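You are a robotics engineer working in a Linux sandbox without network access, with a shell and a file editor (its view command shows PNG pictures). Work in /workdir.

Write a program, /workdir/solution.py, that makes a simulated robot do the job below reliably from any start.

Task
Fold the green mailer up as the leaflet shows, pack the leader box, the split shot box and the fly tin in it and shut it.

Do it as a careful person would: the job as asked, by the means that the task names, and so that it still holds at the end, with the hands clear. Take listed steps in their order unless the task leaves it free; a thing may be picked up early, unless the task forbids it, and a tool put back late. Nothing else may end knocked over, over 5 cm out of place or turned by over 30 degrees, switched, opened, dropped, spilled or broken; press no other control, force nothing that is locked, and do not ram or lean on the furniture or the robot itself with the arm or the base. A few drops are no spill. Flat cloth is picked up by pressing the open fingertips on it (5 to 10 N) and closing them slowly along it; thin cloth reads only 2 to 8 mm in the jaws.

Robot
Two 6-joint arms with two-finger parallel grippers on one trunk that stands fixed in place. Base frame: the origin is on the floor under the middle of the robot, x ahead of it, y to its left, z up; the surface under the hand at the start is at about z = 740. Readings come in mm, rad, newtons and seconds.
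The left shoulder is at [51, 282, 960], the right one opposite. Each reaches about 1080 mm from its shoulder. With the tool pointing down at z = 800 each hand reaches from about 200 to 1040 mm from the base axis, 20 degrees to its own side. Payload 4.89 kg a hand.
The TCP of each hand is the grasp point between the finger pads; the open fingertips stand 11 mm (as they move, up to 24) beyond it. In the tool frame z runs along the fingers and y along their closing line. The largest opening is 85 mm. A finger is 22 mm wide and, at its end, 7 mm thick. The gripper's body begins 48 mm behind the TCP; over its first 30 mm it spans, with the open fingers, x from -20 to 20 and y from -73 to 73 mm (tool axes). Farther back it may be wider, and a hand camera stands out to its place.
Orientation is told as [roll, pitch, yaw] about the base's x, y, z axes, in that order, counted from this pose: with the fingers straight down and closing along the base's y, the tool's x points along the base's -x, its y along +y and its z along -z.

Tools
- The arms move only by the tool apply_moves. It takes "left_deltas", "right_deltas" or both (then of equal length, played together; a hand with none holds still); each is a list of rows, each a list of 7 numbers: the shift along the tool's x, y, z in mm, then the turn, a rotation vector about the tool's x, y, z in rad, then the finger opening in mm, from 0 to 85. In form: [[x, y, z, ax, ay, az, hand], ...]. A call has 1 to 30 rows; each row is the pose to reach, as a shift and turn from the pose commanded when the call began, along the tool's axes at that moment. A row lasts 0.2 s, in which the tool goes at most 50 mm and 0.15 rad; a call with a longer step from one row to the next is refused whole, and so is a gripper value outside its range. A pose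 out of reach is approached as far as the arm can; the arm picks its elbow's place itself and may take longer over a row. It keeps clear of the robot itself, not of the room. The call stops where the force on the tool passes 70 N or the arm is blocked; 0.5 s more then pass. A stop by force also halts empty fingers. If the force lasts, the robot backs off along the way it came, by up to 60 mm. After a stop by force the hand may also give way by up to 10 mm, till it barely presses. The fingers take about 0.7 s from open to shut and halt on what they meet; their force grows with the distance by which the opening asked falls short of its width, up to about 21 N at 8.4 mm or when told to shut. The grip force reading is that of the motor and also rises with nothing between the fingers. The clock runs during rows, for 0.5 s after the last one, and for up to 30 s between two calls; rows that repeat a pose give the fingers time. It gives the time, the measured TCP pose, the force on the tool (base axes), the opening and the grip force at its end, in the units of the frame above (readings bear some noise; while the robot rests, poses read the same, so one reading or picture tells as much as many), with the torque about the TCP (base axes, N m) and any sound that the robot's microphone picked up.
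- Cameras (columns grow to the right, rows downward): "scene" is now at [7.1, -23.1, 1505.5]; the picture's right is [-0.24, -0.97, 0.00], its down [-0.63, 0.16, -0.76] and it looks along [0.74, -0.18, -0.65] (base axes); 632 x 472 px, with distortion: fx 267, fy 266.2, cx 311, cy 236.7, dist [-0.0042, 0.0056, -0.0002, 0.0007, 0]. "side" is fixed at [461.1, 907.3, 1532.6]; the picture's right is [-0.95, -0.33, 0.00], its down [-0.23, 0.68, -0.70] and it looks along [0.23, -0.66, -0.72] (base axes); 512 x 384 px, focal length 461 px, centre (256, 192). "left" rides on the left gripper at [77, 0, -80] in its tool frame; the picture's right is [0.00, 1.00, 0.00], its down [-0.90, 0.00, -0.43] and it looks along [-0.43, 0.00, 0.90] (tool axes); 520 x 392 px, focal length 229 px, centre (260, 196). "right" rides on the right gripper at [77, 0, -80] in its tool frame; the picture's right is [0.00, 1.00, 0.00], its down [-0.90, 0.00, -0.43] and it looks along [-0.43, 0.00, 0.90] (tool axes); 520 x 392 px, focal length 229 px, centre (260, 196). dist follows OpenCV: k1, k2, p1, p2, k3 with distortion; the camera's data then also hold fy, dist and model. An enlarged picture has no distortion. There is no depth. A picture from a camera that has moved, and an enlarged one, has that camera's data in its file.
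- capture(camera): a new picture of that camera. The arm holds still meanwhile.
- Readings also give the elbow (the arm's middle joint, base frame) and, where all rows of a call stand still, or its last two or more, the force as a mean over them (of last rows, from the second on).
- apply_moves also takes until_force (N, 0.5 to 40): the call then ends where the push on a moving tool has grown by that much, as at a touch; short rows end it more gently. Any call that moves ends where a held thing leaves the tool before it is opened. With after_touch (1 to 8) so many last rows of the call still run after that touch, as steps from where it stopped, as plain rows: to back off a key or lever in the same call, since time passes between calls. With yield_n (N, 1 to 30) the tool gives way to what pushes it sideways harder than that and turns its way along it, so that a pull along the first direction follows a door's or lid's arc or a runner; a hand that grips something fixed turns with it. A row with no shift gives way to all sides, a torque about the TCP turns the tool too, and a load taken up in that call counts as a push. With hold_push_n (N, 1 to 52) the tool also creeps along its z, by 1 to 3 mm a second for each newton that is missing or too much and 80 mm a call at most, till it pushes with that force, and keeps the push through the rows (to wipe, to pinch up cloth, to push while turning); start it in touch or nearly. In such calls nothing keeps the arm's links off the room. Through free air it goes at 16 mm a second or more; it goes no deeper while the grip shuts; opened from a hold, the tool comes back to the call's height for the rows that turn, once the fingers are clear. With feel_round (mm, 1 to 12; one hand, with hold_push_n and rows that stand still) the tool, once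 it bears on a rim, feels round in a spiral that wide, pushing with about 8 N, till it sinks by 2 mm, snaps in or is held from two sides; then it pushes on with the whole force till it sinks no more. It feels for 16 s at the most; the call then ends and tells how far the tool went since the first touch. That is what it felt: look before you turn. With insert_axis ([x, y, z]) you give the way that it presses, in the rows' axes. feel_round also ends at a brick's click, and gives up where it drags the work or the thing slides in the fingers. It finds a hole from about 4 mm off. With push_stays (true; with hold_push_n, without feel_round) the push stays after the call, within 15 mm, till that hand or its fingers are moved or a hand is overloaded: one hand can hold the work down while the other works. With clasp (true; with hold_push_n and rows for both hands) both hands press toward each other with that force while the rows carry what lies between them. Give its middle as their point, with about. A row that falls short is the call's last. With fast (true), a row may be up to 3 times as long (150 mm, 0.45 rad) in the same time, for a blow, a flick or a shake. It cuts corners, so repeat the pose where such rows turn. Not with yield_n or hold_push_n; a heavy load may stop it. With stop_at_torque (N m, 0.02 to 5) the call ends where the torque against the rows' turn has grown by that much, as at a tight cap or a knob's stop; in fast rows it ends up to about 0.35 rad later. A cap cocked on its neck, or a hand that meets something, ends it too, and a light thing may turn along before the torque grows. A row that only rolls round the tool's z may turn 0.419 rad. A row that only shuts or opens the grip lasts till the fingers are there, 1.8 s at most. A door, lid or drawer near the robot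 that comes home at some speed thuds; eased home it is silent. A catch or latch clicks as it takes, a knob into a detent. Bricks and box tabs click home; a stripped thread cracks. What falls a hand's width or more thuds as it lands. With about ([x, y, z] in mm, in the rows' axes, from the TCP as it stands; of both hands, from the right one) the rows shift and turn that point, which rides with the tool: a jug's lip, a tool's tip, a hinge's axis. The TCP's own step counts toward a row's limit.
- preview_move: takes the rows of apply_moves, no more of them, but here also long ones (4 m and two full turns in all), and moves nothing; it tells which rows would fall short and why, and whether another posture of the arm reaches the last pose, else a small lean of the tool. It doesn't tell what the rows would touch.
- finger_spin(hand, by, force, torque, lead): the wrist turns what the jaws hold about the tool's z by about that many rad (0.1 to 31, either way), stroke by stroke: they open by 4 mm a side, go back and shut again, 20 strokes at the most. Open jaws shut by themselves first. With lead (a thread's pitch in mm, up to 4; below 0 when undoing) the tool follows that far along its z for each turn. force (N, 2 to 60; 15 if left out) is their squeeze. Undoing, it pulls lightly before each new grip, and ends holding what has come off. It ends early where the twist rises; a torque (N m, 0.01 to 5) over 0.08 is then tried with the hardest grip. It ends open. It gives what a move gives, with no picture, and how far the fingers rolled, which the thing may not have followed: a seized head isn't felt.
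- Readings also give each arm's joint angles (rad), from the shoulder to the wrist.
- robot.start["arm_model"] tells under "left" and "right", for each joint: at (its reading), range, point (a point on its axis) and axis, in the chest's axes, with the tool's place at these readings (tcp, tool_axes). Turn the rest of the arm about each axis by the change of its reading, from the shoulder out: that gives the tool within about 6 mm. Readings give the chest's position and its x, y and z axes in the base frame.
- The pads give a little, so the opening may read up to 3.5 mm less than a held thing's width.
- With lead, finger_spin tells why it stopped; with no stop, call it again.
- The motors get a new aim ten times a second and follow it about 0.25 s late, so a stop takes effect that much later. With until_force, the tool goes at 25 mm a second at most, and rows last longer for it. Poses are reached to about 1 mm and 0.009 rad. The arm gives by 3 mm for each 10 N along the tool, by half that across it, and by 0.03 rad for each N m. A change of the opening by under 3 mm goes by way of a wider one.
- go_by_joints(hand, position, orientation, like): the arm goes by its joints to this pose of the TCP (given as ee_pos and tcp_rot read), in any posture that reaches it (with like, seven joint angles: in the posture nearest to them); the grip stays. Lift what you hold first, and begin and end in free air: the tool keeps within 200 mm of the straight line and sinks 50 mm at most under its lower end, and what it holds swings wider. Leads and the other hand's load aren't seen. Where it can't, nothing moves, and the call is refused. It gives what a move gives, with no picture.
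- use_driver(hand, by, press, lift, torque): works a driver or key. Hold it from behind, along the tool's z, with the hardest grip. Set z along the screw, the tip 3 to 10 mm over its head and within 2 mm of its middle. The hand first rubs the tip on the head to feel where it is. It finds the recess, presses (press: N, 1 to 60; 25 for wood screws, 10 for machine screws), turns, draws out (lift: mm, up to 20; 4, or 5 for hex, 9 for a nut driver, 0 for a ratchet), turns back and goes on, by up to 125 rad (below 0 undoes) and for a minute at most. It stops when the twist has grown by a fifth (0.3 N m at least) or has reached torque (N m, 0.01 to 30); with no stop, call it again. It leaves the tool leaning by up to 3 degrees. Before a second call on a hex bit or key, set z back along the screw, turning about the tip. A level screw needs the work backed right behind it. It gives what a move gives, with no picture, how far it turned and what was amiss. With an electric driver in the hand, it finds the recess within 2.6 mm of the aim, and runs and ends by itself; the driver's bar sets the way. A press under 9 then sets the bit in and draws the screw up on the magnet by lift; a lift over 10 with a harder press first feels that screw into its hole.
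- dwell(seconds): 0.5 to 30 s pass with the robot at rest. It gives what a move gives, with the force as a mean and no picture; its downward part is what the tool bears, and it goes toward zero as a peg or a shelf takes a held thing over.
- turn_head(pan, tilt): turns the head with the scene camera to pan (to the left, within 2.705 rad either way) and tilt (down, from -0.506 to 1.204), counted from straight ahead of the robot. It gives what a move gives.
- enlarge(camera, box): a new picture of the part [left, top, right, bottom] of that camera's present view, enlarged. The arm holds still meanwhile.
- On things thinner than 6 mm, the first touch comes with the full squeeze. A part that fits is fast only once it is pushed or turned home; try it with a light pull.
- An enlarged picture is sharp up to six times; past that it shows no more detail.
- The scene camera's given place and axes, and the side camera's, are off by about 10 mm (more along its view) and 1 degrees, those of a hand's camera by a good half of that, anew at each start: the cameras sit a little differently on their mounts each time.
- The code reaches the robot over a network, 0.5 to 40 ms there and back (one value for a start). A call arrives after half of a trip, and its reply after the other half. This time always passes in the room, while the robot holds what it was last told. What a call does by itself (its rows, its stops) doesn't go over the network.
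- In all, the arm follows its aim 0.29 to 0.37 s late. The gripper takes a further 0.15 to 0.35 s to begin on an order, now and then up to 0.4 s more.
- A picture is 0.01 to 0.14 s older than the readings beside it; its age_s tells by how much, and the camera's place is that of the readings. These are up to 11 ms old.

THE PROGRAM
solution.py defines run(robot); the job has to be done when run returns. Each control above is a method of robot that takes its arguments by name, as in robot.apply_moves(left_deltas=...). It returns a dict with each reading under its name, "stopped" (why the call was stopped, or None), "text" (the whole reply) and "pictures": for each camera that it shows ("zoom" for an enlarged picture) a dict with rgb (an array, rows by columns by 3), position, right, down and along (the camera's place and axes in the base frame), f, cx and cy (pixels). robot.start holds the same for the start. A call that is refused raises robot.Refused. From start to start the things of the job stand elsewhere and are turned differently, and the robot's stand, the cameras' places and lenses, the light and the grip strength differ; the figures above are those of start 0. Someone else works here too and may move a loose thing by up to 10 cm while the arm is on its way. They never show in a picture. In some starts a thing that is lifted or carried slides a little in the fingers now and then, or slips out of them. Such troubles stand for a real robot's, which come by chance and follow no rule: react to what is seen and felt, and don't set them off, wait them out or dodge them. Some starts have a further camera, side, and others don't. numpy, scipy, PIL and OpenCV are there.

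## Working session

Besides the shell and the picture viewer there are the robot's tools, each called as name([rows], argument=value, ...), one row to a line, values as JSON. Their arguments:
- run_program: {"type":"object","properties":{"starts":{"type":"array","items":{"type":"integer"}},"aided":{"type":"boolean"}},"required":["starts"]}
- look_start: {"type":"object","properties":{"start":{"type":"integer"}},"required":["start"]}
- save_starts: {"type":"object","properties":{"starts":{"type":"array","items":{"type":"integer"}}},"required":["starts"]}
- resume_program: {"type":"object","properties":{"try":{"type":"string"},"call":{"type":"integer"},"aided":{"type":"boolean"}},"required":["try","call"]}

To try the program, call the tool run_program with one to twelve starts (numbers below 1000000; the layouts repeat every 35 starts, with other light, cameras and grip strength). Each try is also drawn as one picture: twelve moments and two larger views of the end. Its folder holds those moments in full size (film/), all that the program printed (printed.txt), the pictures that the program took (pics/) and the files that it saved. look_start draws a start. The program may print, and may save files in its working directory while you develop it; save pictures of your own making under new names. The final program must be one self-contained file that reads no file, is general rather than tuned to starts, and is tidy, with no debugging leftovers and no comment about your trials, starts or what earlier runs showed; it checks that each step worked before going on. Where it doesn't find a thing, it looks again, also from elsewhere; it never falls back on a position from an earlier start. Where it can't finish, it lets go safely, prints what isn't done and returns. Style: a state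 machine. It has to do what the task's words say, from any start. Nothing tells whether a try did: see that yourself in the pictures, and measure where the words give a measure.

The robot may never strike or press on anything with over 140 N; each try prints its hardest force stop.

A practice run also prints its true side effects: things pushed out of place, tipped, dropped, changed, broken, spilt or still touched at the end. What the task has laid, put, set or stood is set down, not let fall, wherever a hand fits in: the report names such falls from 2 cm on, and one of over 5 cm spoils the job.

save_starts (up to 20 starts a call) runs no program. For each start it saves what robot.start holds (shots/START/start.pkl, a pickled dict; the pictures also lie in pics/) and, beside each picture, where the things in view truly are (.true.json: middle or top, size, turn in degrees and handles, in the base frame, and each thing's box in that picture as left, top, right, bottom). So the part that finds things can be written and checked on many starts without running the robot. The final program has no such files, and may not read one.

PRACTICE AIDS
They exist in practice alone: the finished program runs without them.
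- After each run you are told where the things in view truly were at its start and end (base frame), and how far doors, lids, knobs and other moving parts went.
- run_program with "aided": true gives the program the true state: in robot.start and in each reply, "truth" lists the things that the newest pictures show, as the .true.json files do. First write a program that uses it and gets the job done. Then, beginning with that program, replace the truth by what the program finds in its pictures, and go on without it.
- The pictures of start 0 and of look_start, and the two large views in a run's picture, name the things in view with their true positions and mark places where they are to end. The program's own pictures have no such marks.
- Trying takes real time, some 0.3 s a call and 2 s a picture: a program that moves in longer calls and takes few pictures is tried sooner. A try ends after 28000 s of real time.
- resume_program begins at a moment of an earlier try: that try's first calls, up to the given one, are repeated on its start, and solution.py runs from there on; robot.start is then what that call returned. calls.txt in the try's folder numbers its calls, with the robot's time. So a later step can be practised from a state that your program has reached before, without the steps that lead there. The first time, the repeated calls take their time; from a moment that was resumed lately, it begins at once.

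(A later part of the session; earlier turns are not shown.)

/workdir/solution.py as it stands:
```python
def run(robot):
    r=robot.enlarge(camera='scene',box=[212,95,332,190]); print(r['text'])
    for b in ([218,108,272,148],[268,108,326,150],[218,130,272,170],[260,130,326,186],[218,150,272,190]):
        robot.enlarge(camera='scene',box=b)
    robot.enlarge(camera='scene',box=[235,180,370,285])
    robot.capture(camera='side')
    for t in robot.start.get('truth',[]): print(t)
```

run_program(starts=[4], aided=true)

```text
start 4: the program ran to its end; ended at 0 s after 8 calls; force stops 0; side effects: none; picture: runs/003_start4/film.png
truly, at the start (base frame, mm): green mailer middle [675.0, 159.0, 741.0], turned -160.0 degrees; leader box middle [682.0, -210.0, 748.0], turned 10.0 degrees; green mailer inside top [676.0, 156.0, 743.0], turned -160.0 degrees; split shot box middle [580.0, -143.0, 748.0], turned -114.0 degrees; fly tin middle [709.0, 431.0, 749.0], turned 128.0 degrees; green mailer left front ear middle [758.0, 276.0, 741.0], turned to -0.0 degrees (shut 90.0, open 0.0); green mailer front wall middle [647.0, 237.0, 741.0], turned to 0.0 degrees (shut 90.0, open 0.0); green mailer right lid wing middle [627.0, -32.0, 741.0], turned to 0.0 degrees (shut 90.0, open 0.0); green mailer right back ear middle [592.0, 43.0, 741.0], turned to 0.0 degrees (shut 90.0, open 0.0); green mailer left outer wall middle [797.0, 203.0, 741.0], turned to -0.0 degrees (shut 90.0, open 0.0); green mailer right front ear middle [537.0, 197.0, 741.0], turned to -0.0 degrees (shut 90.0, open 0.0); green mailer left wall top middle [830.0, 215.0, 741.0], turned to -0.0 degrees (shut 90.0, open 0.0); green mailer tuck flap middle [756.0, -69.0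, 741.0], turned to -0.0 degrees (shut 90.0, open 0.0); green mailer left inner wall middle [862.0, 226.0, 741.0], turned to -0.0 degrees (shut 90.0, open 0.0); green mailer lid middle [730.0, 4.0, 741.0], turned to -0.0 degrees (shut 90.0, open 0.0); green mailer right inner wall middle [488.0, 92.0, 741.0], turned to -0.0 degrees (shut 90.0, open 0.0)
truly, at the end (base frame, mm): green mailer middle [675.0, 159.0, 741.0], turned -160.0 degrees; leader box middle [682.0, -210.0, 748.0], turned 10.0 degrees; green mailer inside top [676.0, 156.0, 743.0], turned -160.0 degrees; split shot box middle [580.0, -143.0, 748.0], turned -114.0 degrees; fly tin middle [709.0, 431.0, 749.0], turned 128.0 degrees; green mailer left front ear middle [758.0, 276.0, 741.0], turned to -0.0 degrees (shut 90.0, open 0.0); green mailer front wall middle [647.0, 237.0, 741.0], turned to 0.0 degrees (shut 90.0, open 0.0); green mailer right lid wing middle [627.0, -32.0, 741.0], turned to 0.0 degrees (shut 90.0, open 0.0); green mailer right back ear middle [592.0, 43.0, 741.0], turned to 0.0 degrees (shut 90.0, open 0.0); green mailer left outer wall middle [797.0, 203.0, 741.0], turned to -0.0 degrees (shut 90.0, open 0.0); green mailer right front ear middle [537.0, 197.0, 741.0], turned to -0.0 degrees (shut 90.0, open 0.0); green mailer left wall top middle [830.0, 215.0, 741.0], turned to -0.0 degrees (shut 90.0, open 0.0); green mailer tuck flap middle [756.0, -69.0, 741.0], turned to -0.0 degrees (shut 90.0, open 0.0); green mailer left inner wall middle [862.0, 226.0, 741.0], turned to -0.0 degrees (shut 90.0, open 0.0); green mailer lid middle [730.0, 4.0, 741.0], turned to -0.0 degrees (shut 90.0, open 0.0); green mailer right inner wall middle [488.0, 92.0, 741.0], turned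 to -0.0 degrees (shut 90.0, open 0.0)
truly, parts that move: green mailer left front ear turns from 90 (shut) to 0 (open) degrees: -0 at the start, -0 to -0 on the way, -0 at the end; green mailer front wall turns from 90 (shut) to 0 (open) degrees: 0 at the start, 0 to 0 on the way, 0 at the end; green mailer right lid wing turns from 90 (shut) to 0 (open) degrees: 0 at the start, 0 to 0 on the way, 0 at the end; green mailer right back ear turns from 90 (shut) to 0 (open) degrees: 0 at the start, 0 to 0 on the way, 0 at the end; green mailer left outer wall turns from 90 (shut) to 0 (open) degrees: -0 at the start, -0 to -0 on the way, -0 at the end; green mailer right front ear turns from 90 (shut) to 0 (open) degrees: -0 at the start, -0 to -0 on the way, -0 at the end; green mailer left wall top turns from 90 (shut) to 0 (open) degrees: -0 at the start, -0 to -0 on the way, -0 at the end; green mailer tuck flap turns from 90 (shut) to 0 (open) degrees: -0 at the start, -0 to -0 on the way, -0 at the end
114.0, 'tilt': 0, 'foot_top_z': [740.0, 757.0]}
{'name': 'fly tin', 'centre': [709.0, 431.0, 749.0], 'size': [53.0, 53.0, 18.0], 'yaw': 128.0, 'tilt': 0, 'foot_top_z': [740.0, 758.0]}
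{'name': 'green mailer left front ear', 'centre': [758.0, 276.0, 741.0], 'handles': [[775.0, 278.0, 741.0]], 'moves': 'turns', 'axis': [0.34, -0.94, 0.0], 'pivot': [736.0, 270.0, 741.0], 'now': -0.0, 'shut_open': [90.0, 0.0]}
{'name': 'green mailer front wall', 'centre': [647.0, 237.0, 741.0], 'moves': 'turns', 'axis': [0.94, 0.34, 0.0], 'pivot': [657.0, 208.0, 741.0], 'now': 0.0, 'shut_open': [90.0, 0.0]}
{'name': 'green mailer right lid wing', 'centre': [627.0, -32.0, 741.0], 'handles': [[608.0, -49.0, 741.0]], 'moves': 'turns', 'axis': [-0.34, 0.94, 0.0], 'pivot': [648.0, -23.0, 741.0], 'now': 0.0, 'shut_open': [90.0, 0.0]}
{'name': 'green mailer right back ear', 'centre': [592.0, 43.0, 741.0], 'handles': [[574.0, 41.0, 741.0]], 'moves': 'turns', 'axis': [-0.34, 0.94, 0.0], 'pivot': [614.0, 49.0, 741.0], 'now': 0.0, 'shut_open': [90.0, 0.0]}
{'name': 'green mailer left outer wall', 'centre': [797.0, 203.0, 741.0], 'moves': 'turns', 'axis': [0.34, -0.94, 0.0], 'pivot': [767.0, 192.0, 741.0], 'now': -0.0, 'shut_open': [90.0, 0.0]}
{'name': 'green mailer right front ear', 'centre': [537.0, 197.0, 741.0], 'handles': [[522.0, 187.0, 741.0]], 'moves': 'turns', 'axis': [-0.34, 0.94, 0.0], 'pivot': [557.0, 206.0, 741.0], 'now': -0.0, 'shut_open': [90.0, 0.0]}
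{'name': 'green mailer left wall top', 'centre': [830.0, 215.0, 741.0], 'moves': 'turns', 'axis': [0.34, -0.94, 0.0], 'pivot': [827.0, 214.0, 741.0], 'now': -0.0, 'shut_open': [90.0, 0.0]}
{'name': 'green mailer tuck flap', 'centre': [756.0, -69.0, 741.0], 'handles': [[763.0, -88.0, 741.0]], 'moves': 'turns', 'axis': [-0.94, -0.34, 0.0], 'pivot': [747.0, -42.0, 741.0], 'now': -0.0, 'shut_open': [90.0, 0.0]}
{'name': 'green mailer left inner wall', 'centre': [862.0, 226.0, 741.0], 'handles': [[884.0, 234.0, 741.0]], 'moves': 'turns', 'axis': [0.34, -0.94, 0.0], 'pivot': [833.0, 216.0, 741.0], 'now': -0.0, 'shut_open': [90.0, 0.0]}
{'name': 'green mailer lid', 'centre': [730.0, 4.0, 741.0], 'moves': 'turns', 'axis': [-0.94, -0.34, 0.0], 'pivot': [713.0, 52.0, 741.0], 'now': -0.0, 'shut_open': [90.0, 0.0]}
{'name': 'green mailer right inner wall', 'centre': [488.0, 92.0, 741.0], 'handles': [[466.0, 84.0, 741.0]], 'moves': 'turns', 'axis': [-0.34, 0.94, 0.0], 'pivot': [517.0, 103.0, 741.0], 'now': -0.0, 'shut_open': [90.0, 0.0]}
```

```bash
cd /workdir; ls -R runs/003_start4; cat runs/003_start4/calls.txt; head -30 runs/003_start4/printed.txt; python3 -c "
from PIL import Image;import glob
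for f in sorted(glob.glob('runs/003_start4/*/*.png')): print(f,Image.open(f).size)"
```

```text
runs/003_start4:
calls.txt
film
film.png
pics
printed.txt
solution.py

runs/003_start4/film:
00_0s.png
01_0s.png
02_0s.png
03_0s.png
04_0s.png
05_0s.png
06_0s.png
07_0s.png
08_0s.png
09_0s.png
10_0s.png
11_0s.png

runs/003_start4/pics:
000_left.json
000_left.png
000_right.json
000_right.png
000_scene.json
000_scene.png
000_side.json
000_side.png
001_zoom.json
001_zoom.png
002_zoom.json
002_zoom.png
003_zoom.json
003_zoom.png
004_zoom.json
004_zoom.png
005_zoom.json
005_zoom.png
006_zoom.json
006_zoom.png
007_zoom.json
007_zoom.png
008_side.json
008_side.png
1 0.0 s enlarge
2 0.1 s enlarge
3 0.1 s enlarge
4 0.1 s enlarge
5 0.2 s enlarge
6 0.2 s enlarge
7 0.2 s enlarge
8 0.3 s capture
4.95 times; it has an f, cx and cy of its own
{'name': 'green mailer', 'centre': [675.0, 159.0, 741.0], 'size': [196.0, 103.0, 3.0], 'yaw': -160.0, 'tilt': 0, 'foot_top_z': [740.0, 743.0]}
{'name': 'leader box', 'centre': [682.0, -210.0, 748.0], 'size': [75.0, 52.0, 17.0], 'yaw': 10.0, 'tilt': 0, 'foot_top_z': [740.0, 757.0]}
{'name': 'green mailer inside', 'top': [676.0, 156.0, 743.0], 'size': [152.0, 76.0], 'yaw': -160.0}
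{'name': 'split shot box', 'centre': [580.0, -143.0, 748.0], 'size': [60.0, 40.0, 17.0], 'yaw': -114.0, 'tilt': 0, 'foot_top_z': [740.0, 757.0]}
{'name': 'fly tin', 'centre': [709.0, 431.0, 749.0], 'size': [53.0, 53.0, 18.0], 'yaw': 128.0, 'tilt': 0, 'foot_top_z': [740.0, 758.0]}
{'name': 'green mailer left front ear', 'centre': [758.0, 276.0, 741.0], 'handles': [[775.0, 278.0, 741.0]], 'moves': 'turns', 'axis': [0.34, -0.94, 0.0], 'pivot': [736.0, 270.0, 741.0], 'now': -0.0, 'shut_open': [90.0, 0.0]}
{'name': 'green mailer front wall', 'centre': [647.0, 237.0, 741.0], 'moves': 'turns', 'axis': [0.94, 0.34, 0.0], 'pivot': [657.0, 208.0, 741.0], 'now': 0.0, 'shut_open': [90.0, 0.0]}
{'name': 'green mailer right lid wing', 'centre': [627.0, -32.0, 741.0], 'handles': [[608.0, -49.0, 741.0]], 'moves': 'turns', 'axis': [-0.34, 0.94, 0.0], 'pivot': [648.0, -23.0, 741.0], 'now': 0.0, 'shut_open': [90.0, 0.0]}
{'name': 'green mailer right back ear', 'centre': [592.0, 43.0, 741.0], 'handles': [[574.0, 41.0, 741.0]], 'moves': 'turns', 'axis': [-0.34, 0.94, 0.0], 'pivot': [614.0, 49.0, 741.0], 'now': 0.0, 'shut_open': [90.0, 0.0]}
{'name': 'green mailer left outer wall', 'centre': [797.0, 203.0, 741.0], 'moves': 'turns', 'axis': [0.34, -0.94, 0.0], 'pivot': [767.0, 192.0, 741.0], 'now': -0.0, 'shut_open': [90.0, 0.0]}
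{'name': 'green mailer right front ear', 'centre': [537.0, 197.0, 741.0], 'handles': [[522.0, 187.0, 741.0]], 'moves': 'turns', 'axis': [-0.34, 0.94, 0.0], 'pivot': [557.0, 206.0, 741.0], 'now': -0.0, 'shut_open': [90.0, 0.0]}
{'name': 'green mailer left wall top', 'centre': [830.0, 215.0, 741.0], 'moves': 'turns', 'axis': [0.34, -0.94, 0.0], 'pivot': [827.0, 214.0, 741.0], 'now': -0.0, 'shut_open': [90.0, 0.0]}
{'name': 'green mailer tuck flap', 'centre': [756.0, -69.0, 741.0], 'handles': [[763.0, -88.0, 741.0]], 'moves': 'turns', 'axis': [-0.94, -0.34, 0.0], 'pivot': [747.0, -42.0, 741.0], 'now': -0.0, 'shut_open': [90.0, 0.0]}
{'name': 'green mailer left inner wall', 'centre': [862.0, 226.0, 741.0], 'handles': [[884.0, 234.0, 741.0]], 'moves': 'turns', 'axis': [0.34, -0.94, 0.0], 'pivot': [833.0, 216.0, 741.0], 'now': -0.0, 'shut_open': [90.0, 0.0]}
{'name': 'green mailer lid', 'centre': [730.0, 4.0, 741.0], 'moves': 'turns', 'axis': [-0.94, -0.34, 0.0], 'pivot': [713.0, 52.0, 741.0], 'now': -0.0, 'shut_open': [90.0, 0.0]}
{'name': 'green mailer right inner wall', 'centre': [488.0, 92.0, 741.0], 'handles': [[466.0, 84.0, 741.0]], 'moves': 'turns', 'axis': [-0.34, 0.94, 0.0], 'pivot': [517.0, 103.0, 741.0], 'now': -0.0, 'shut_open': [90.0, 0.0]}
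runs/003_start4/film/00_0s.png (640, 400)
runs/003_start4/film/01_0s.png (640, 400)
runs/003_start4/film/02_0s.png (640, 400)
runs/003_start4/film/03_0s.png (640, 400)
runs/003_start4/film/04_0s.png (640, 400)
runs/003_start4/film/05_0s.png (640, 400)
runs/003_start4/film/06_0s.png (640, 400)
runs/003_start4/film/07_0s.png (640, 400)
runs/003_start4/film/08_0s.png (640, 400)
runs/003_start4/film/09_0s.png (640, 400)
runs/003_start4/film/10_0s.png (640, 400)
runs/003_start4/film/11_0s.png (640, 400)
runs/003_start4/pics/000_left.png (520, 392)
runs/003_start4/pics/000_right.png (520, 392)
runs/003_start4/pics/000_scene.png (632, 472)
runs/003_start4/pics/000_side.png (512, 384)
runs/003_start4/pics/001_zoom.png (632, 472)
runs/003_start4/pics/002_zoom.png (632, 472)
runs/003_start4/pics/003_zoom.png (632, 472)
runs/003_start4/pics/004_zoom.png (632, 472)
runs/003_start4/pics/005_zoom.png (632, 472)
runs/003_start4/pics/006_zoom.png (632, 472)
runs/003_start4/pics/007_zoom.png (632, 472)
runs/003_start4/pics/008_side.png (512, 384)
```

View /workdir/runs/003_start4/film.png

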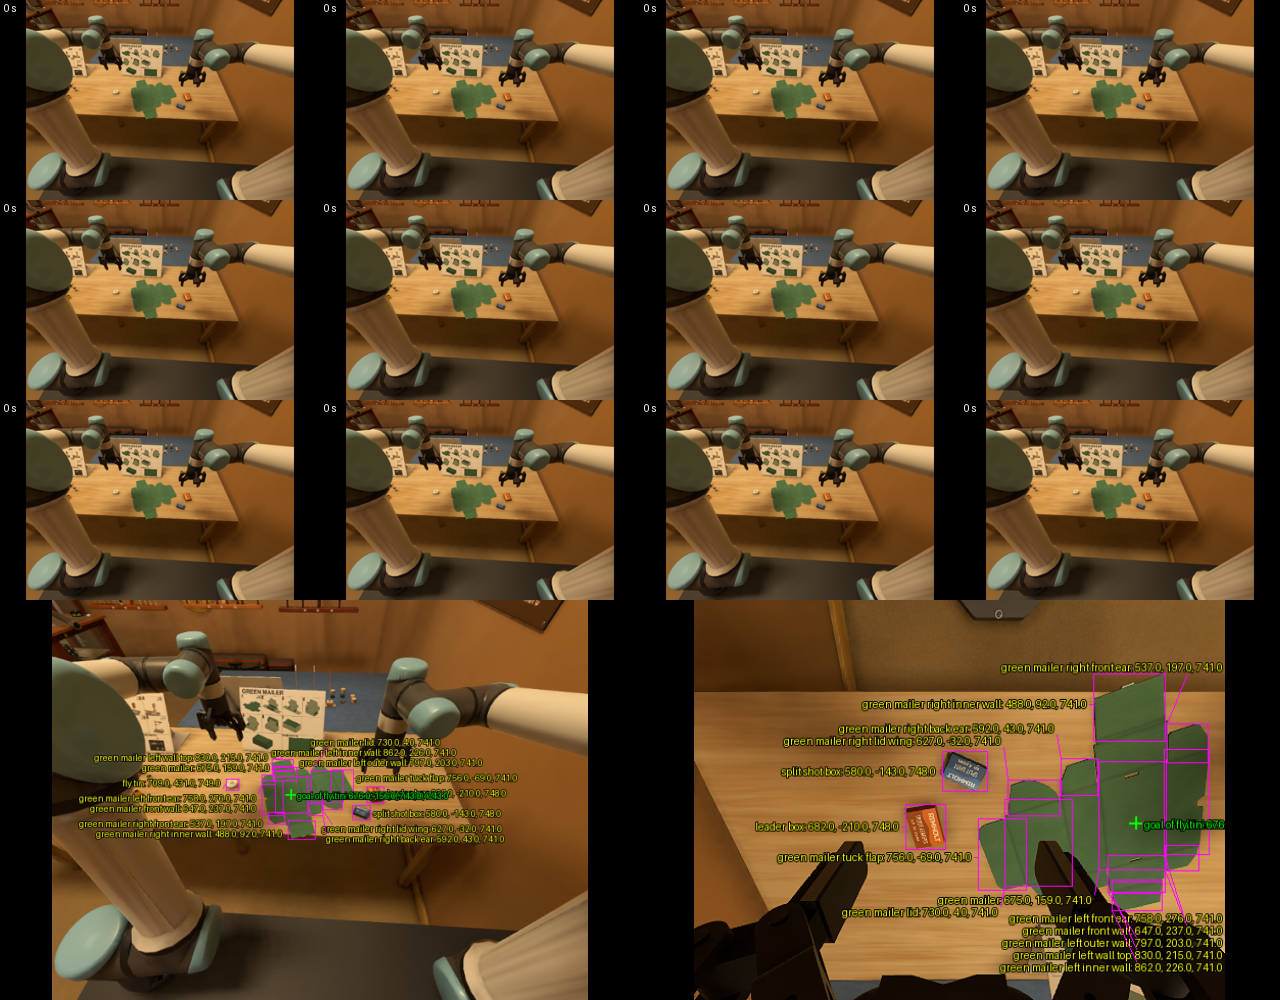

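View /workdir/runs/003_start4/pics/001_zoom.png

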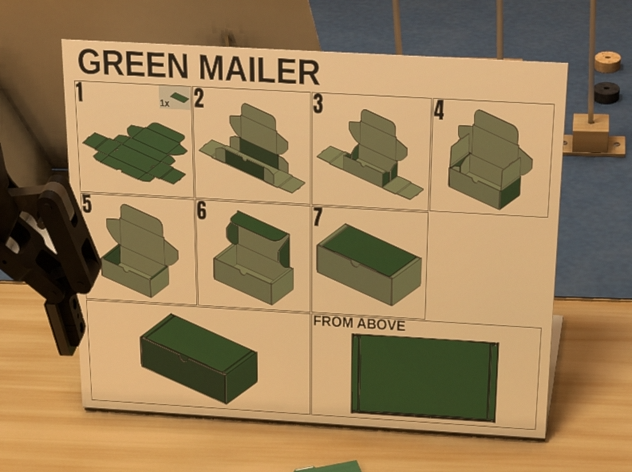

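View /workdir/runs/003_start4/pics/007_zoom.png

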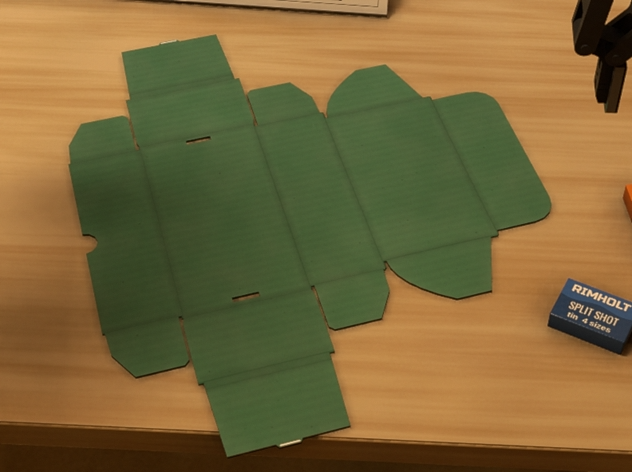

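```bash
cd /workdir; mkdir -p dev; cat > dev/lib0.py <<'E'
import time
import numpy as np
import cv2
from scipy.spatial.transform import Rotation as Rot

R0 = np.diag([-1.0, 1.0, -1.0])
HANDS = ("left", "right")
def rpy_to_R(r): return Rot.from_euler("xyz", r).as_matrix() @ R0
def R_to_rpy(R): return Rot.from_matrix(R @ R0).as_euler("xyz")
def rot(axis, deg):
    a = np.asarray(axis, float)
    return Rot.from_rotvec(a / np.linalg.norm(a) * np.radians(deg)).as_matrix()
X, Y, Z = np.eye(3)
def V(*a): return np.array(a, float)
np.set_printoptions(precision=1, suppress=True, linewidth=200)

class Arms:
    def __init__(s, robot):
        s.robot = robot; s.last = robot.start
        s.p = {h: V(*s.last[h + "_ee_pos"]) for h in HANDS}
        s.R = {h: rpy_to_R(s.last[h + "_tcp_rot"]) for h in HANDS}
        s.g = {h: float(np.clip(s.last[h + "_finger_gap"], 0, 85)) for h in HANDS}
    def move(s, step=35.0, turn=0.12, hold=0, opts=None, **paths):
        """paths: hand -> list of (p, R, g) waypoints (None keeps)"""
        opts = opts or {}
        n = max(len(w) for w in paths.values())
        cur = {h: (s.p[h], s.R[h], s.g[h]) for h in paths}
        rows = {h: [] for h in paths}
        for i in range(n):
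            tgt = {}; k = 1
            for h, w in paths.items():
                p, R, g = w[min(i, len(w) - 1)]
                c = cur[h]
                tgt[h] = (c[0] if p is None else np.asarray(p, float), c[1] if R is None else R, c[2] if g is None else g)
                k = max(k, int(np.ceil(np.linalg.norm(tgt[h][0] - c[0]) / step)), int(np.ceil(Rot.from_matrix(c[1].T @ tgt[h][1]).magnitude() / turn)))
            for h in paths:
                c, t = cur[h], tgt[h]
                rv = Rot.from_matrix(c[1].T @ t[1]).as_rotvec()
                for j in range(1, k + 1):
                    f = j / k
                    rows[h].append((c[0] + f * (t[0] - c[0]), c[1] @ Rot.from_rotvec(rv * f).as_matrix(), t[2]))
                cur[h] = t
        for h in paths: rows[h] += [rows[h][-1]] * hold
        N = len(next(iter(rows.values())))
        for a in range(0, N, 30):
            kw = {}
            for h in paths:
                kw[h + "_deltas"] = [[*map(float, s.R[h].T @ (p - s.p[h])), *map(float, Rot.from_matrix(s.R[h].T @ R).as_rotvec()), float(g)] for p, R, g in rows[h][a:a + 30]]
            s.last = r = s.robot.apply_moves(**kw, **opts)
            for h in paths: s.p[h], s.R[h], s.g[h] = rows[h][a:a + 30][-1]
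            if r["stopped"]:
                print("STOPPED", r["stopped"])
                for h in paths:
                    s.p[h] = V(*r[h + "_ee_pos"]); s.R[h] = rpy_to_R(r[h + "_tcp_rot"])
                return r
        return r
E
cat > dev/e1.py <<'E'
def run(robot):
    A=Arms(robot)
    t=time.time()
    # left camera looks at the leaflet
    r=A.move(left=[(V(800,230,1000),rot(Y,-35)@R0,85)]); print(r['text'],list(r),list(r['pictures']),time.time()-t)
    r=robot.capture(camera='left')
    # camera straight down above the blank
    Rd=rot(Y,25.45)@R0
    r=A.move(left=[(V(700,100,1050),Rd,85)]); print(r['text'])
    robot.capture(camera='left')
    for x0 in (100,200,300):
        for y0 in (10,100,190):
            robot.enlarge(camera='left',box=[x0,y0,x0+130,y0+98])
    r=A.move(left=[(V(850,100,1050),Rd,85)]); print(r['text'])
    robot.capture(camera='left')
    for x0 in (100,200,300):
        for y0 in (100,190):
            robot.enlarge(camera='left',box=[x0,y0,x0+130,y0+98])
    print(time.time()-t)
E
cat dev/lib0.py dev/e1.py > solution.py
```

```text
(no output)
```

run_program(starts=[4], aided=true)

```text
start 4: the program ran to its end; ended at 6 s after 21 calls; force stops 0; side effects: none; picture: runs/004_start4/film.png
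truly, at the start (base frame, mm): green mailer middle [675.0, 159.0, 741.0], turned -160.0 degrees; leader box middle [682.0, -210.0, 748.0], turned 10.0 degrees; green mailer inside top [676.0, 156.0, 743.0], turned -160.0 degrees; split shot box middle [580.0, -143.0, 748.0], turned -114.0 degrees; fly tin middle [709.0, 431.0, 749.0], turned 128.0 degrees; green mailer left front ear middle [758.0, 276.0, 741.0], turned to -0.0 degrees (shut 90.0, open 0.0); green mailer front wall middle [647.0, 237.0, 741.0], turned to 0.0 degrees (shut 90.0, open 0.0); green mailer right lid wing middle [627.0, -32.0, 741.0], turned to 0.0 degrees (shut 90.0, open 0.0); green mailer right back ear middle [592.0, 43.0, 741.0], turned to 0.0 degrees (shut 90.0, open 0.0); green mailer left outer wall middle [797.0, 203.0, 741.0], turned to -0.0 degrees (shut 90.0, open 0.0); green mailer right front ear middle [537.0, 197.0, 741.0], turned to -0.0 degrees (shut 90.0, open 0.0); green mailer left wall top middle [830.0, 215.0, 741.0], turned to -0.0 degrees (shut 90.0, open 0.0); green mailer tuck flap middle [756.0, -69.0, 741.0], turned to -0.0 degrees (shut 90.0, open 0.0); green mailer left inner wall middle [862.0, 226.0, 741.0], turned to -0.0 degrees (shut 90.0, open 0.0); green mailer lid middle [730.0, 4.0, 741.0], turned to -0.0 degrees (shut 90.0, open 0.0); green mailer right inner wall middle [488.0, 92.0, 741.0], turned to -0.0 degrees (shut 90.0, open 0.0)
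truly, at the end (base frame, mm): green mailer middle [675.0, 159.0, 741.0], turned -160.0 degrees; leader box middle [682.0, -210.0, 748.0], turned 10.0 degrees; green mailer inside top [676.0, 156.0, 743.0], turned -160.0 degrees; split shot box middle [580.0, -143.0, 748.0], turned -114.0 degrees; fly tin middle [709.0, 431.0, 749.0], turned 128.0 degrees; green mailer back wall middle [703.0, 81.0, 741.0], turned to -0.0 degrees (shut 90.0, open 0.0); green mailer right lid wing middle [627.0, -32.0, 741.0], turned to 0.0 degrees (shut 90.0, open 0.0); green mailer left back ear middle [813.0, 122.0, 741.0], turned to 0.0 degrees (shut 90.0, open 0.0); green mailer lid middle [730.0, 4.0, 741.0], turned to -0.0 degrees (shut 90.0, open 0.0); green mailer left lid wing middle [834.0, 42.0, 741.0], turned to 0.0 degrees (shut 90.0, open 0.0); green mailer left outer wall middle [797.0, 203.0, 741.0], turned to -0.0 degrees (shut 90.0, open 0.0); green mailer left wall top middle [830.0, 215.0, 741.0], turned to -0.0 degrees (shut 90.0, open 0.0); green mailer right back ear middle [592.0, 43.0, 741.0], turned to 0.0 degrees (shut 90.0, open 0.0); green mailer front wall middle [647.0, 237.0, 741.0], turned to 0.0 degrees (shut 90.0, open 0.0); green mailer tuck flap middle [756.0, -69.0, 741.0], turned to -0.0 degrees (shut 90.0, open 0.0); green mailer left front ear middle [758.0, 276.0, 741.0], turned to -0.0 degrees (shut 90.0, open 0.0)
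truly, parts that move: green mailer left front ear turns from 90 (shut) to 0 (open) degrees: -0 at the start, -0 to -0 on the way, -0 at the end; green mailer front wall turns from 90 (shut) to 0 (open) degrees: 0 at the start, 0 to 0 on the way, 0 at the end; green mailer right lid wing turns from 90 (shut) to 0 (open) degrees: 0 at the start, 0 to 0 on the way, 0 at the end; green mailer right back ear turns from 90 (shut) to 0 (open) degrees: 0 at the start, 0 to 0 on the way, 0 at the end; green mailer left outer wall turns from 90 (shut) to 0 (open) degrees: -0 at the start, -0 to -0 on the way, -0 at the end; green mailer right front ear turns from 90 (shut) to 0 (open) degrees: -0 at the start, -0 to -0 on the way, -0 at the end; green mailer left wall top turns from 90 (shut) to 0 (open) degrees: -0 at the start, -0 to -0 on the way, -0 at the end; green mailer tuck flap turns from 90 (shut) to 0 (open) degrees: -0 at the start, -0 to -0 on the way, -0 at the end
es: [0.255, 0.133, 0.0, 1.752, 1.883, 1.571, 0.255]
right_elbow: [112.8, -399.2, 1380.7]
left joints allow a turn about the tool's z of: [3.142, -2.967]
chest position: [-0.3, 0.1, 960.0]
chest axes: [[1.0, -0.0001, 0.0001], [0.0001, 1.0, 0.0], [-0.0001, 0.0, 1.0]]
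head pan, tilt: [0.058, 0.859] ['stopped', 'text', 'time', 'left_ee_pos', 'left_tcp_rot', 'left_ft_force', 'left_ft_torque', 'left_finger_gap', 'left_gripper_force', 'left_joint angles', 'left_elbow', 'right_ee_pos', 'right_tcp_rot', 'right_ft_force', 'right_ft_torque', 'right_finger_gap', 'right_gripper_force', 'right_joint angles', 'right_elbow', "left joints allow a turn about the tool's z of", 'chest position', 'chest axes', 'head pan, tilt', 'truth', 'pictures'] [] 1.4612712860107422
time: 4.3
left_ee_pos: [698.8, 99.1, 1050.9]
left_tcp_rot: [0.002, 0.442, 0.002]
left_ft_force: [0.2, -0.4, 0.4]
left_ft_torque: [0.02, -0.01, 0.0]
left_finger_gap: 85.3
left_gripper_force: 0.0
left_joint angles: [0.243, 0.859, 0.0, 0.522, 0.949, 1.47, 0.222]
left_elbow: [372.9, 338.7, 1237.2]
right_ee_pos: [538.2, -157.0, 1018.9]
right_tcp_rot: [0.0, 0.0, 0.0]
right_ft_force: [-0.6, 0.1, 0.2]
right_ft_torque: [-0.01, -0.01, 0.02]
right_finger_gap: 85.4
right_gripper_force: 0.0
right_joint angles: [0.255, 0.131, 0.0, 1.752, 1.885, 1.571, 0.255]
right_elbow: [112.8, -399.2, 1380.7]
left joints allow a turn about the tool's z of: [3.142, -2.793]
chest position: [-0.1, 0.1, 960.0]
chest axes: [[1.0, -0.0001, -0.0001], [0.0001, 1.0, 0.0], [0.0001, 0.0, 1.0]]
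head pan, tilt: [0.058, 0.859]
time: 5.7
left_ee_pos: [733.9, 100.4, 1048.2]
left_tcp_rot: [0.0, 0.44, 0.002]
left_ft_force: [0.3, 0.4, 0.5]
left_ft_torque: [0.02, 0.0, 0.0]
left_finger_gap: 85.3
left_gripper_force: 0.0
left_joint angles: [0.23, 1.11, 0.0, 0.042, 0.721, 1.473, 0.209]
left_elbow: [426.6, 326.7, 1148.2]
left hand out of reach, approached as far as the arm can: row 2 (row 2: joint 3 at its end (1 is at the shoulder); short by 24.0 mm and 0.0 rad)
right_ee_pos: [538.1, -156.7, 1018.9]
right_tcp_rot: [0.0, 0.0, 0.0]
right_ft_force: [1.1, 0.0, 0.1]
right_ft_torque: [0.03, 0.01, 0.04]
right_finger_gap: 85.4
right_gripper_force: 0.1
right_joint angles: [0.255, 0.133, 0.0, 1.752, 1.883, 1.571, 0.255]
right_elbow: [112.8, -399.2, 1380.7]
left joints allow a turn about the tool's z of: [3.142, -2.793]
chest position: [-0.2, 0.2, 960.0]
chest axes: [[1.0, 0.0, 0.0], [0.0, 1.0, -0.0001], [0.0, 0.0001, 1.0]]
head pan, tilt: [0.058, 0.859]
13.356663703918457
```

```bash
cd /workdir; cat > dev/tile.py <<'E'
import sys,glob
from PIL import Image,ImageDraw
# tile.py out cols scale files...
out,cols,sc=sys.argv[1],int(sys.argv[2]),float(sys.argv[3]); fs=sys.argv[4:]
ims=[Image.open(f).convert('RGB') for f in fs]
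ims=[i.resize((int(i.width*sc),int(i.height*sc)),Image.LANCZOS) for i in ims]
w=max(i.width for i in ims);h=max(i.height for i in ims)
W=Image.new('RGB',(w*cols,h*((len(ims)+cols-1)//cols)))
for k,(i,f) in enumerate(zip(ims,fs)):
    ImageDraw.Draw(i).text((3,3),f.split('/')[-1],fill='cyan'); W.paste(i,(k%cols*w,k//cols*h))
W.save(out)
E
ls runs/004_start4/pics | grep png | tr '\n' ' '; python3 dev/tile.py my/a.png 3 1 runs/004_start4/pics/00[2-9]*.png runs/004_start4/pics/01[0-5]*.png
```

```text
000_left.png 000_right.png 000_scene.png 000_side.png 002_left.png 004_left.png 005_zoom.png 006_zoom.png 007_zoom.png 008_zoom.png 009_zoom.png 010_zoom.png 011_zoom.png 012_zoom.png 013_zoom.png 016_left.png 017_zoom.png 018_zoom.png 019_zoom.png 020_zoom.png 021_zoom.png 022_zoom.png 
```

View /workdir/my/a.png

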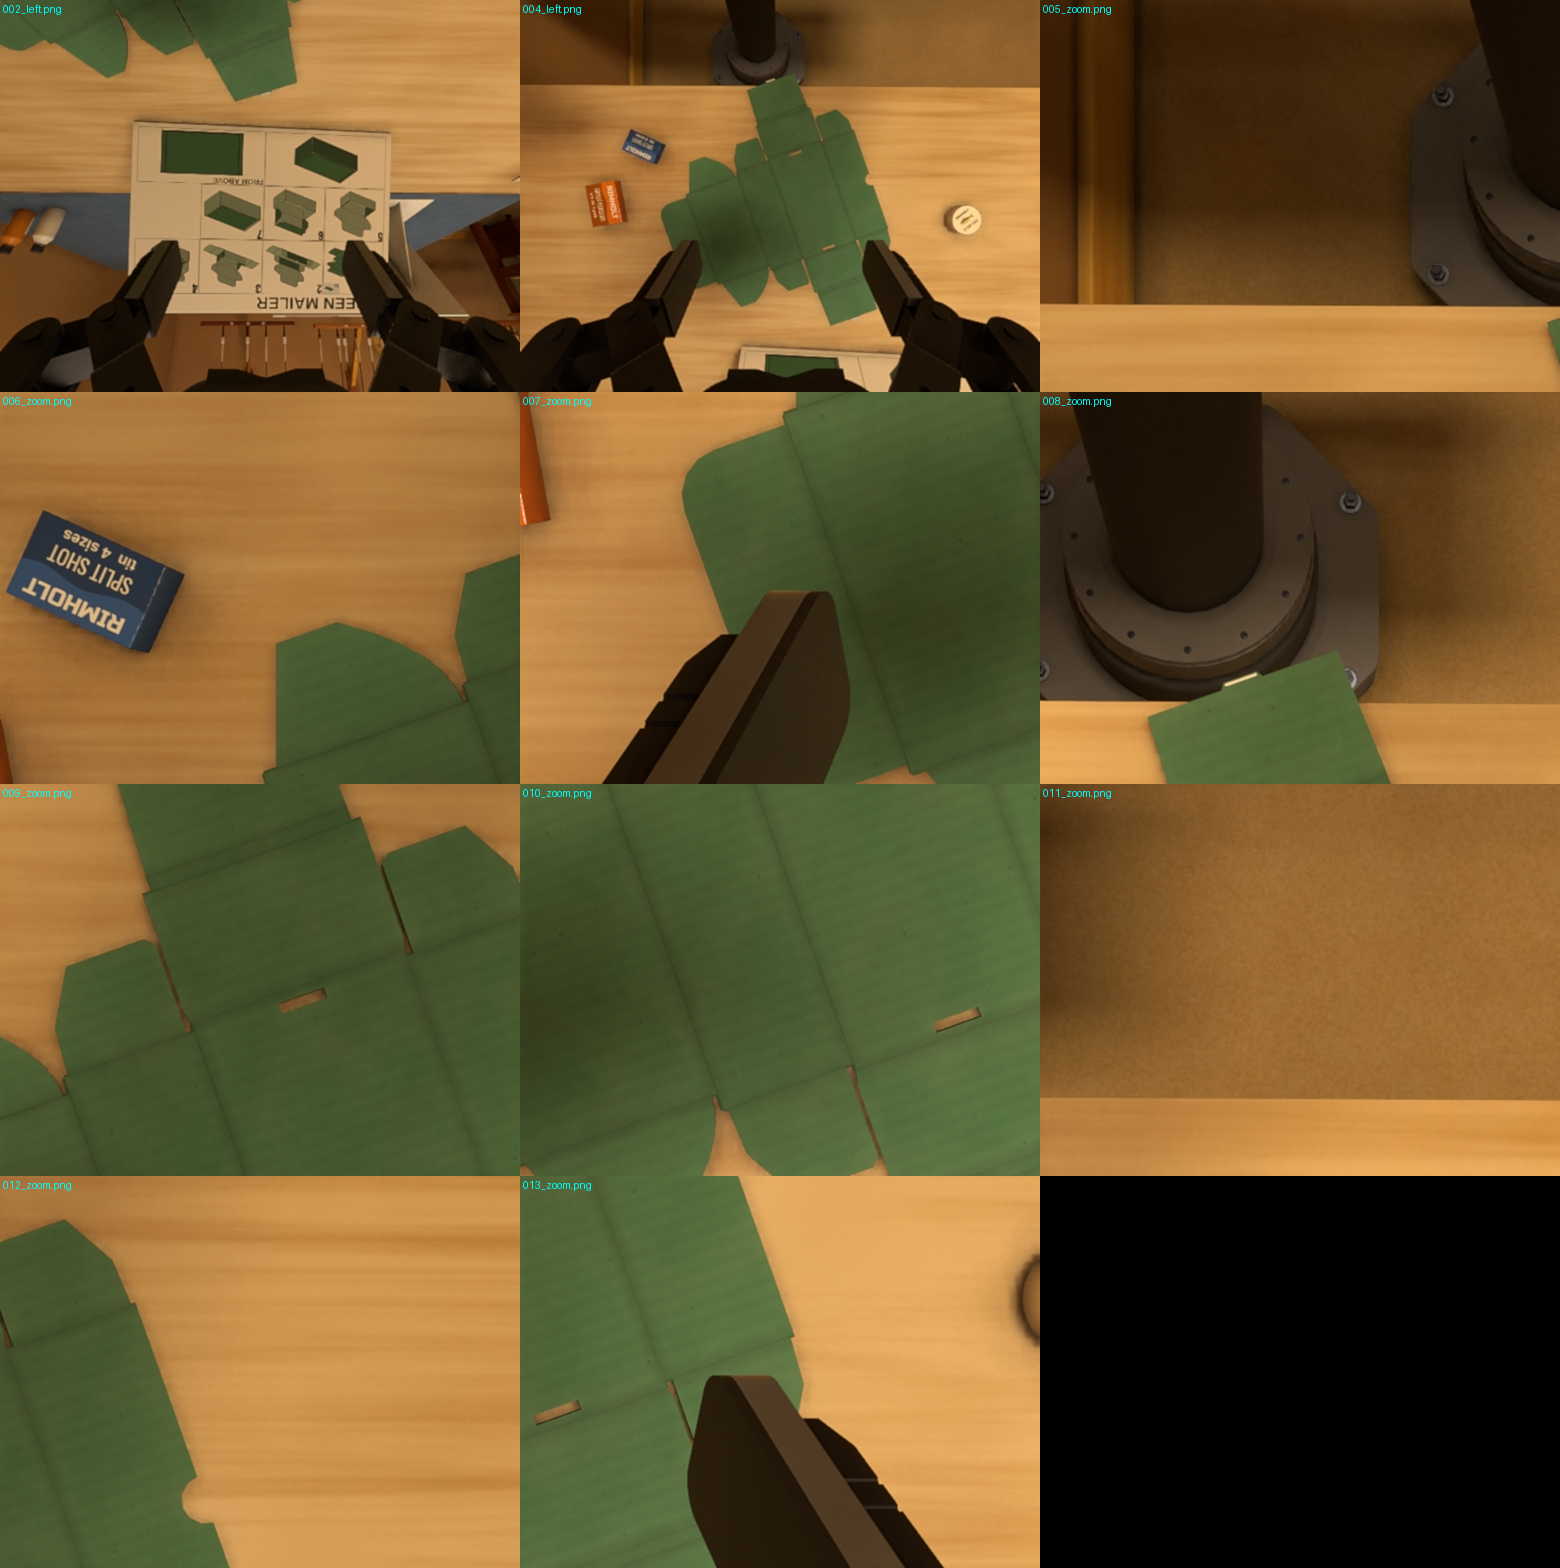

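```bash
cd /workdir; cat > dev/ortho.py <<'E'
import json,glob,numpy as np,cv2
def load(f):
    d=json.load(open(f.replace('.png','.json'))); d={k:(np.array(v) if isinstance(v,list) else v) for k,v in d.items()}; d['rgb']=cv2.imread(f)[...,::-1]; return d
def proj(c,P):
    d=P-c['position']; z=d@c['along']; return c['cx']+c['f']*(d@c['right'])/z, c['cy']+c.get('fy',c['f'])*(d@c['down'])/z
if __name__=='__main__':
    S=3
    us=np.arange(-250*S,250*S)/S; vs=np.arange(290*S,-135*S,-1)/S
    U,Vv=np.meshgrid(us,vs); a=np.radians(-160.3)
    P=np.stack([675+U*np.cos(a)-Vv*np.sin(a),159+U*np.sin(a)+Vv*np.cos(a),0*U+743],-1)
    out=np.zeros(U.shape+(3,),np.uint8)
    for f in ['runs/004_start4/pics/004_left.png']+sorted(glob.glob('runs/004_start4/pics/0*_zoom.png'))[:9]:
        c=load(f); x,y=proj(c,P); m=(x>1)&(y>1)&(x<518)&(y<390)
        w=cv2.remap(c['rgb'].copy(),(x-.5).astype('f4'),(y-.5).astype('f4'),cv2.INTER_CUBIC); out[m]=w[m]
    out=np.clip(out*1.3,0,255).astype('u1')
    for u in range(-240,250,20):
        for v in range(-120,290,20):
            cv2.circle(out,((u+250)*S,(290-v)*S),2 if u%100==0 or v%100==0 else 1,(255,255,255),-1)
    cv2.imwrite('my/a.png',out[...,::-1])
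E
python3 dev/ortho.py
python3 - <<'E'
import json,glob,numpy as np,collections
acc=collections.defaultdict(list)
for s in range(35):
    T={}
    for f in glob.glob(f'/workdir/shots/{s}/pics/*.true.json'):
        for t in json.load(open(f))['things']: T[t['name']]=t
    m=T['green mailer']; a=np.radians(m['yaw']); R=np.array([[np.cos(a),np.sin(a)],[-np.sin(a),np.cos(a)]])
    for n,t in T.items():
        if 'pivot' in t:
            acc[n].append(np.r_[R@(np.array(t['pivot'][:2])-m['centre'][:2]),R@(np.array(t['centre'][:2])-m['centre'][:2]),R@(np.array(t.get('handles',[m['centre']])[0][:2])-m['centre'][:2])])
    if 'mailer leaflet' in T: print(T['mailer leaflet'])
for n in sorted(acc): print(n,len(acc[n]),np.mean(acc[n],0).round(1))
E
```

```text
{'name': 'mailer leaflet', 'centre': [969.0, 310.0, 873.0], 'size': [420.0, 193.0, 265.0], 'yaw': -97.0, 'tilt': 0, 'foot_top_z': [740.0, 1005.0], 'box': [174, 232, 454, 392]}
green mailer back wall 22 [-0.1 51.5 -0.1 83.1  0.   0. ]
green mailer front wall 24 [ -0.  -51.7  -0.1 -82.8   0.    0. ]
green mailer left back ear 22 [ -95.    83.6 -117.7   81.6 -134.5   77.7]
green mailer left front ear 29 [ -94.9  -83.9 -117.6  -81.7 -134.5  -78. ]
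green mailer left inner wall 28 [-1.682e+02 -3.000e-01 -1.989e+02 -2.000e-01 -2.222e+02 -2.000e-01]
green mailer left lid wing 18 [ -87.1  162.7 -110.3  164.3 -133.1  174.1]
green mailer left outer wall 30 [ -98.3   -0.  -130.1   -0.2    0.     0. ]
green mailer left wall top 30 [-161.3   -0.2 -164.8   -0.2    0.     0. ]
green mailer lid 19 [ -0.3 114.4  -0.  164.5   0.    0. ]
green mailer right back ear 28 [ 94.8  83.5 117.4  81.5 134.3  77.6]
green mailer right front ear 23 [ 94.7 -83.9 117.3 -81.8 134.2 -78. ]
green mailer right inner wall 27 [ 1.680e+02 -1.000e-01  1.988e+02  0.000e+00  2.221e+02  0.000e+00]
green mailer right lid wing 20 [ 86.9 162.6 110.  164.1 133.  174. ]
green mailer right outer wall 24 [ 9.820e+01 -0.000e+00  1.299e+02 -1.000e-01  0.000e+00  0.000e+00]
green mailer right wall top 24 [ 1.611e+02 -1.000e-01  1.648e+02  1.000e-01  0.000e+00  0.000e+00]
green mailer tuck flap 15 [1.000e-01 2.140e+02 1.000e-01 2.421e+02 1.000e-01 2.621e+02]
```

View /workdir/my/a.png

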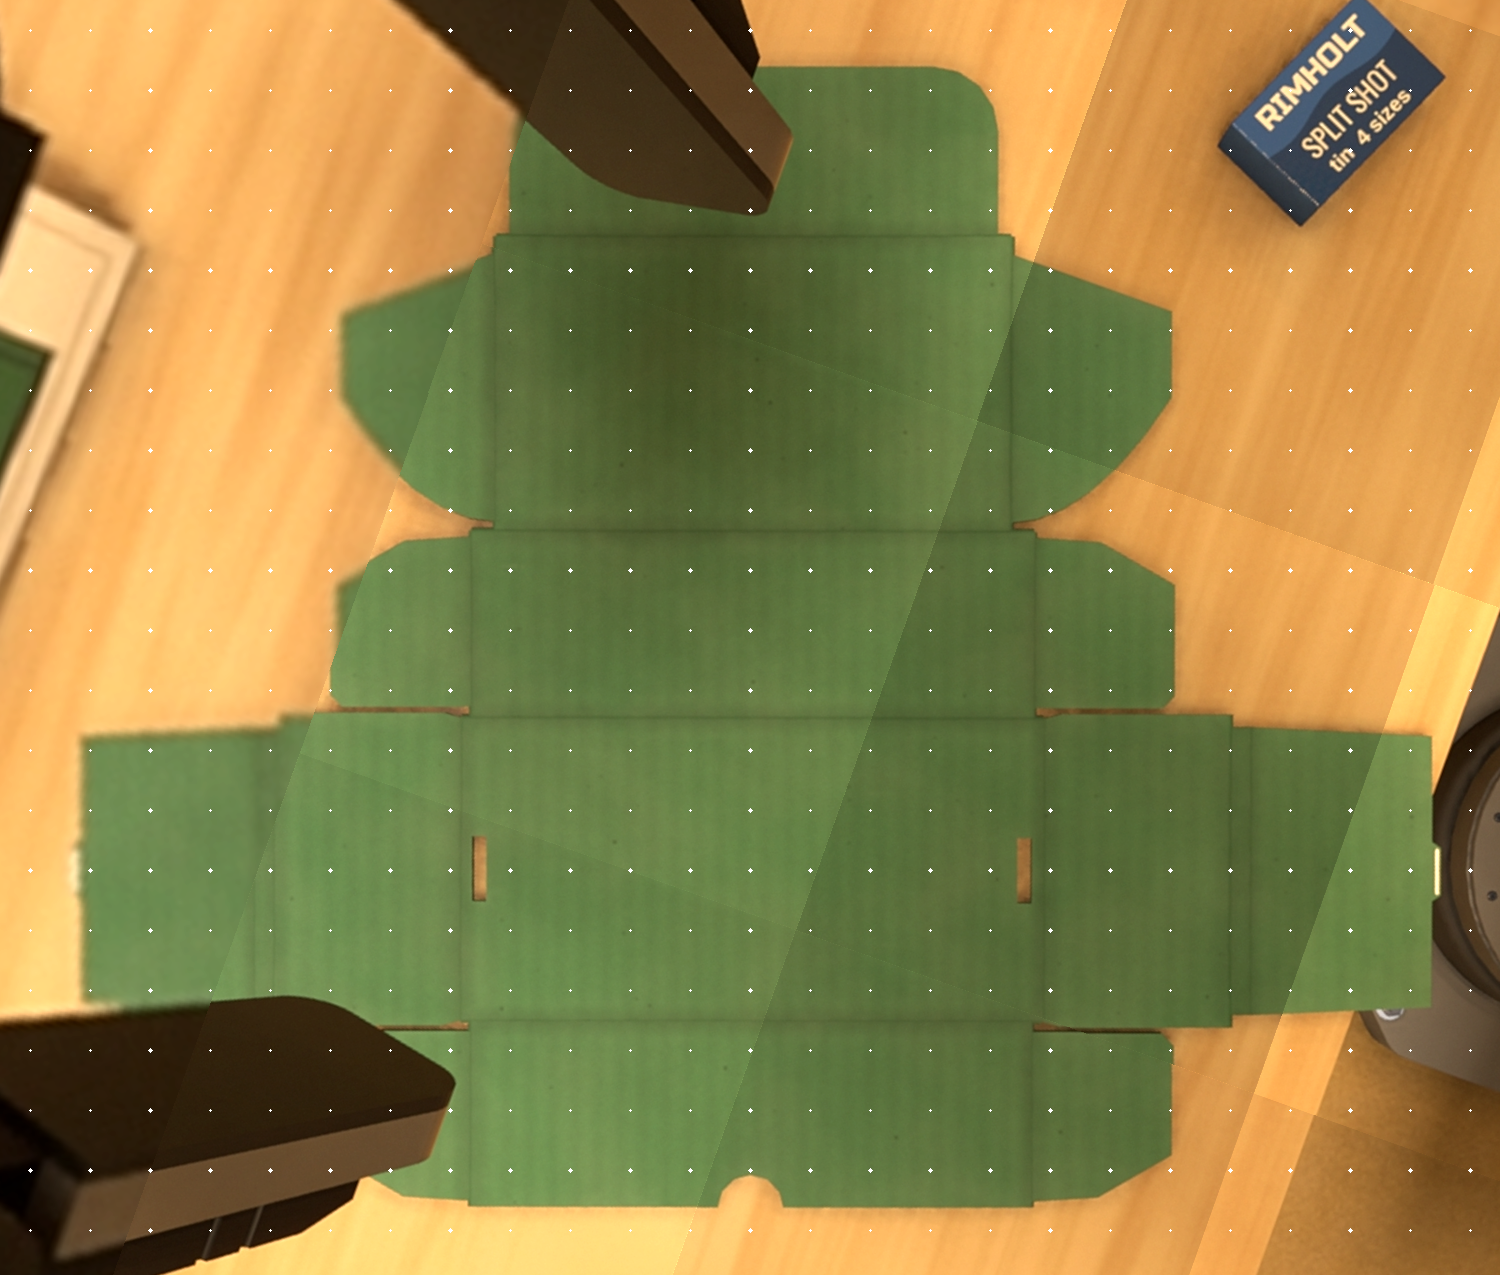

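```bash
cd /workdir; cat > dev/e2.py <<'E'
def run(robot):
    A=Arms(robot)
    for g in (85,60,40,20,0):
        A.move(right=[(V(560,-260,775),R0,g)],hold=4)
        r=A.move(right=[(V(560,-260,745),R0,g)],step=1.0,opts=dict(until_force=3))
        print(g,r['right_ee_pos'],r['right_ft_force'],r['right_finger_gap'],r['time'])
        if g==0: print(r['text'])
        r=robot.dwell(seconds=1); print('  ',r['right_ee_pos'],r['right_ft_force'])
        r=robot.apply_moves(right_deltas=[[0,0,2,0,0,0,g]]*4); print('  ',r['right_ee_pos'],r['right_ft_force'])
        r=robot.apply_moves(right_deltas=[[0,0,-20,0,0,0,g]]*4); print('  ',r['right_ee_pos'],r['right_ft_force'])
        A.p['right']=V(*r['right_ee_pos'])
    # left camera looks along -y at the right hand
    Rc=np.array([[0,0,1.],[-1,0,0],[0,-1,0]]).T
    Rc=Rc@rot(Y,0)
    A.move(right=[(V(560,-230,930),R0,0)])
    r=A.move(left=[(V(560,0,860),rot(X,-70)@rot(Z,90)@R0,85)]);print(r['text'])
    for R,g in ((R0,0),(rot(Z,90)@R0,0),(rot(Z,90)@R0,40),(rot(Z,90)@R0,85)):
        r=A.move(right=[(V(560,-130,850),R,g)],hold=3); print(r['right_ee_pos'])
        robot.capture(camera='left')
E
cat dev/lib0.py dev/e2.py > solution.py
```

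```text
(no output)
```

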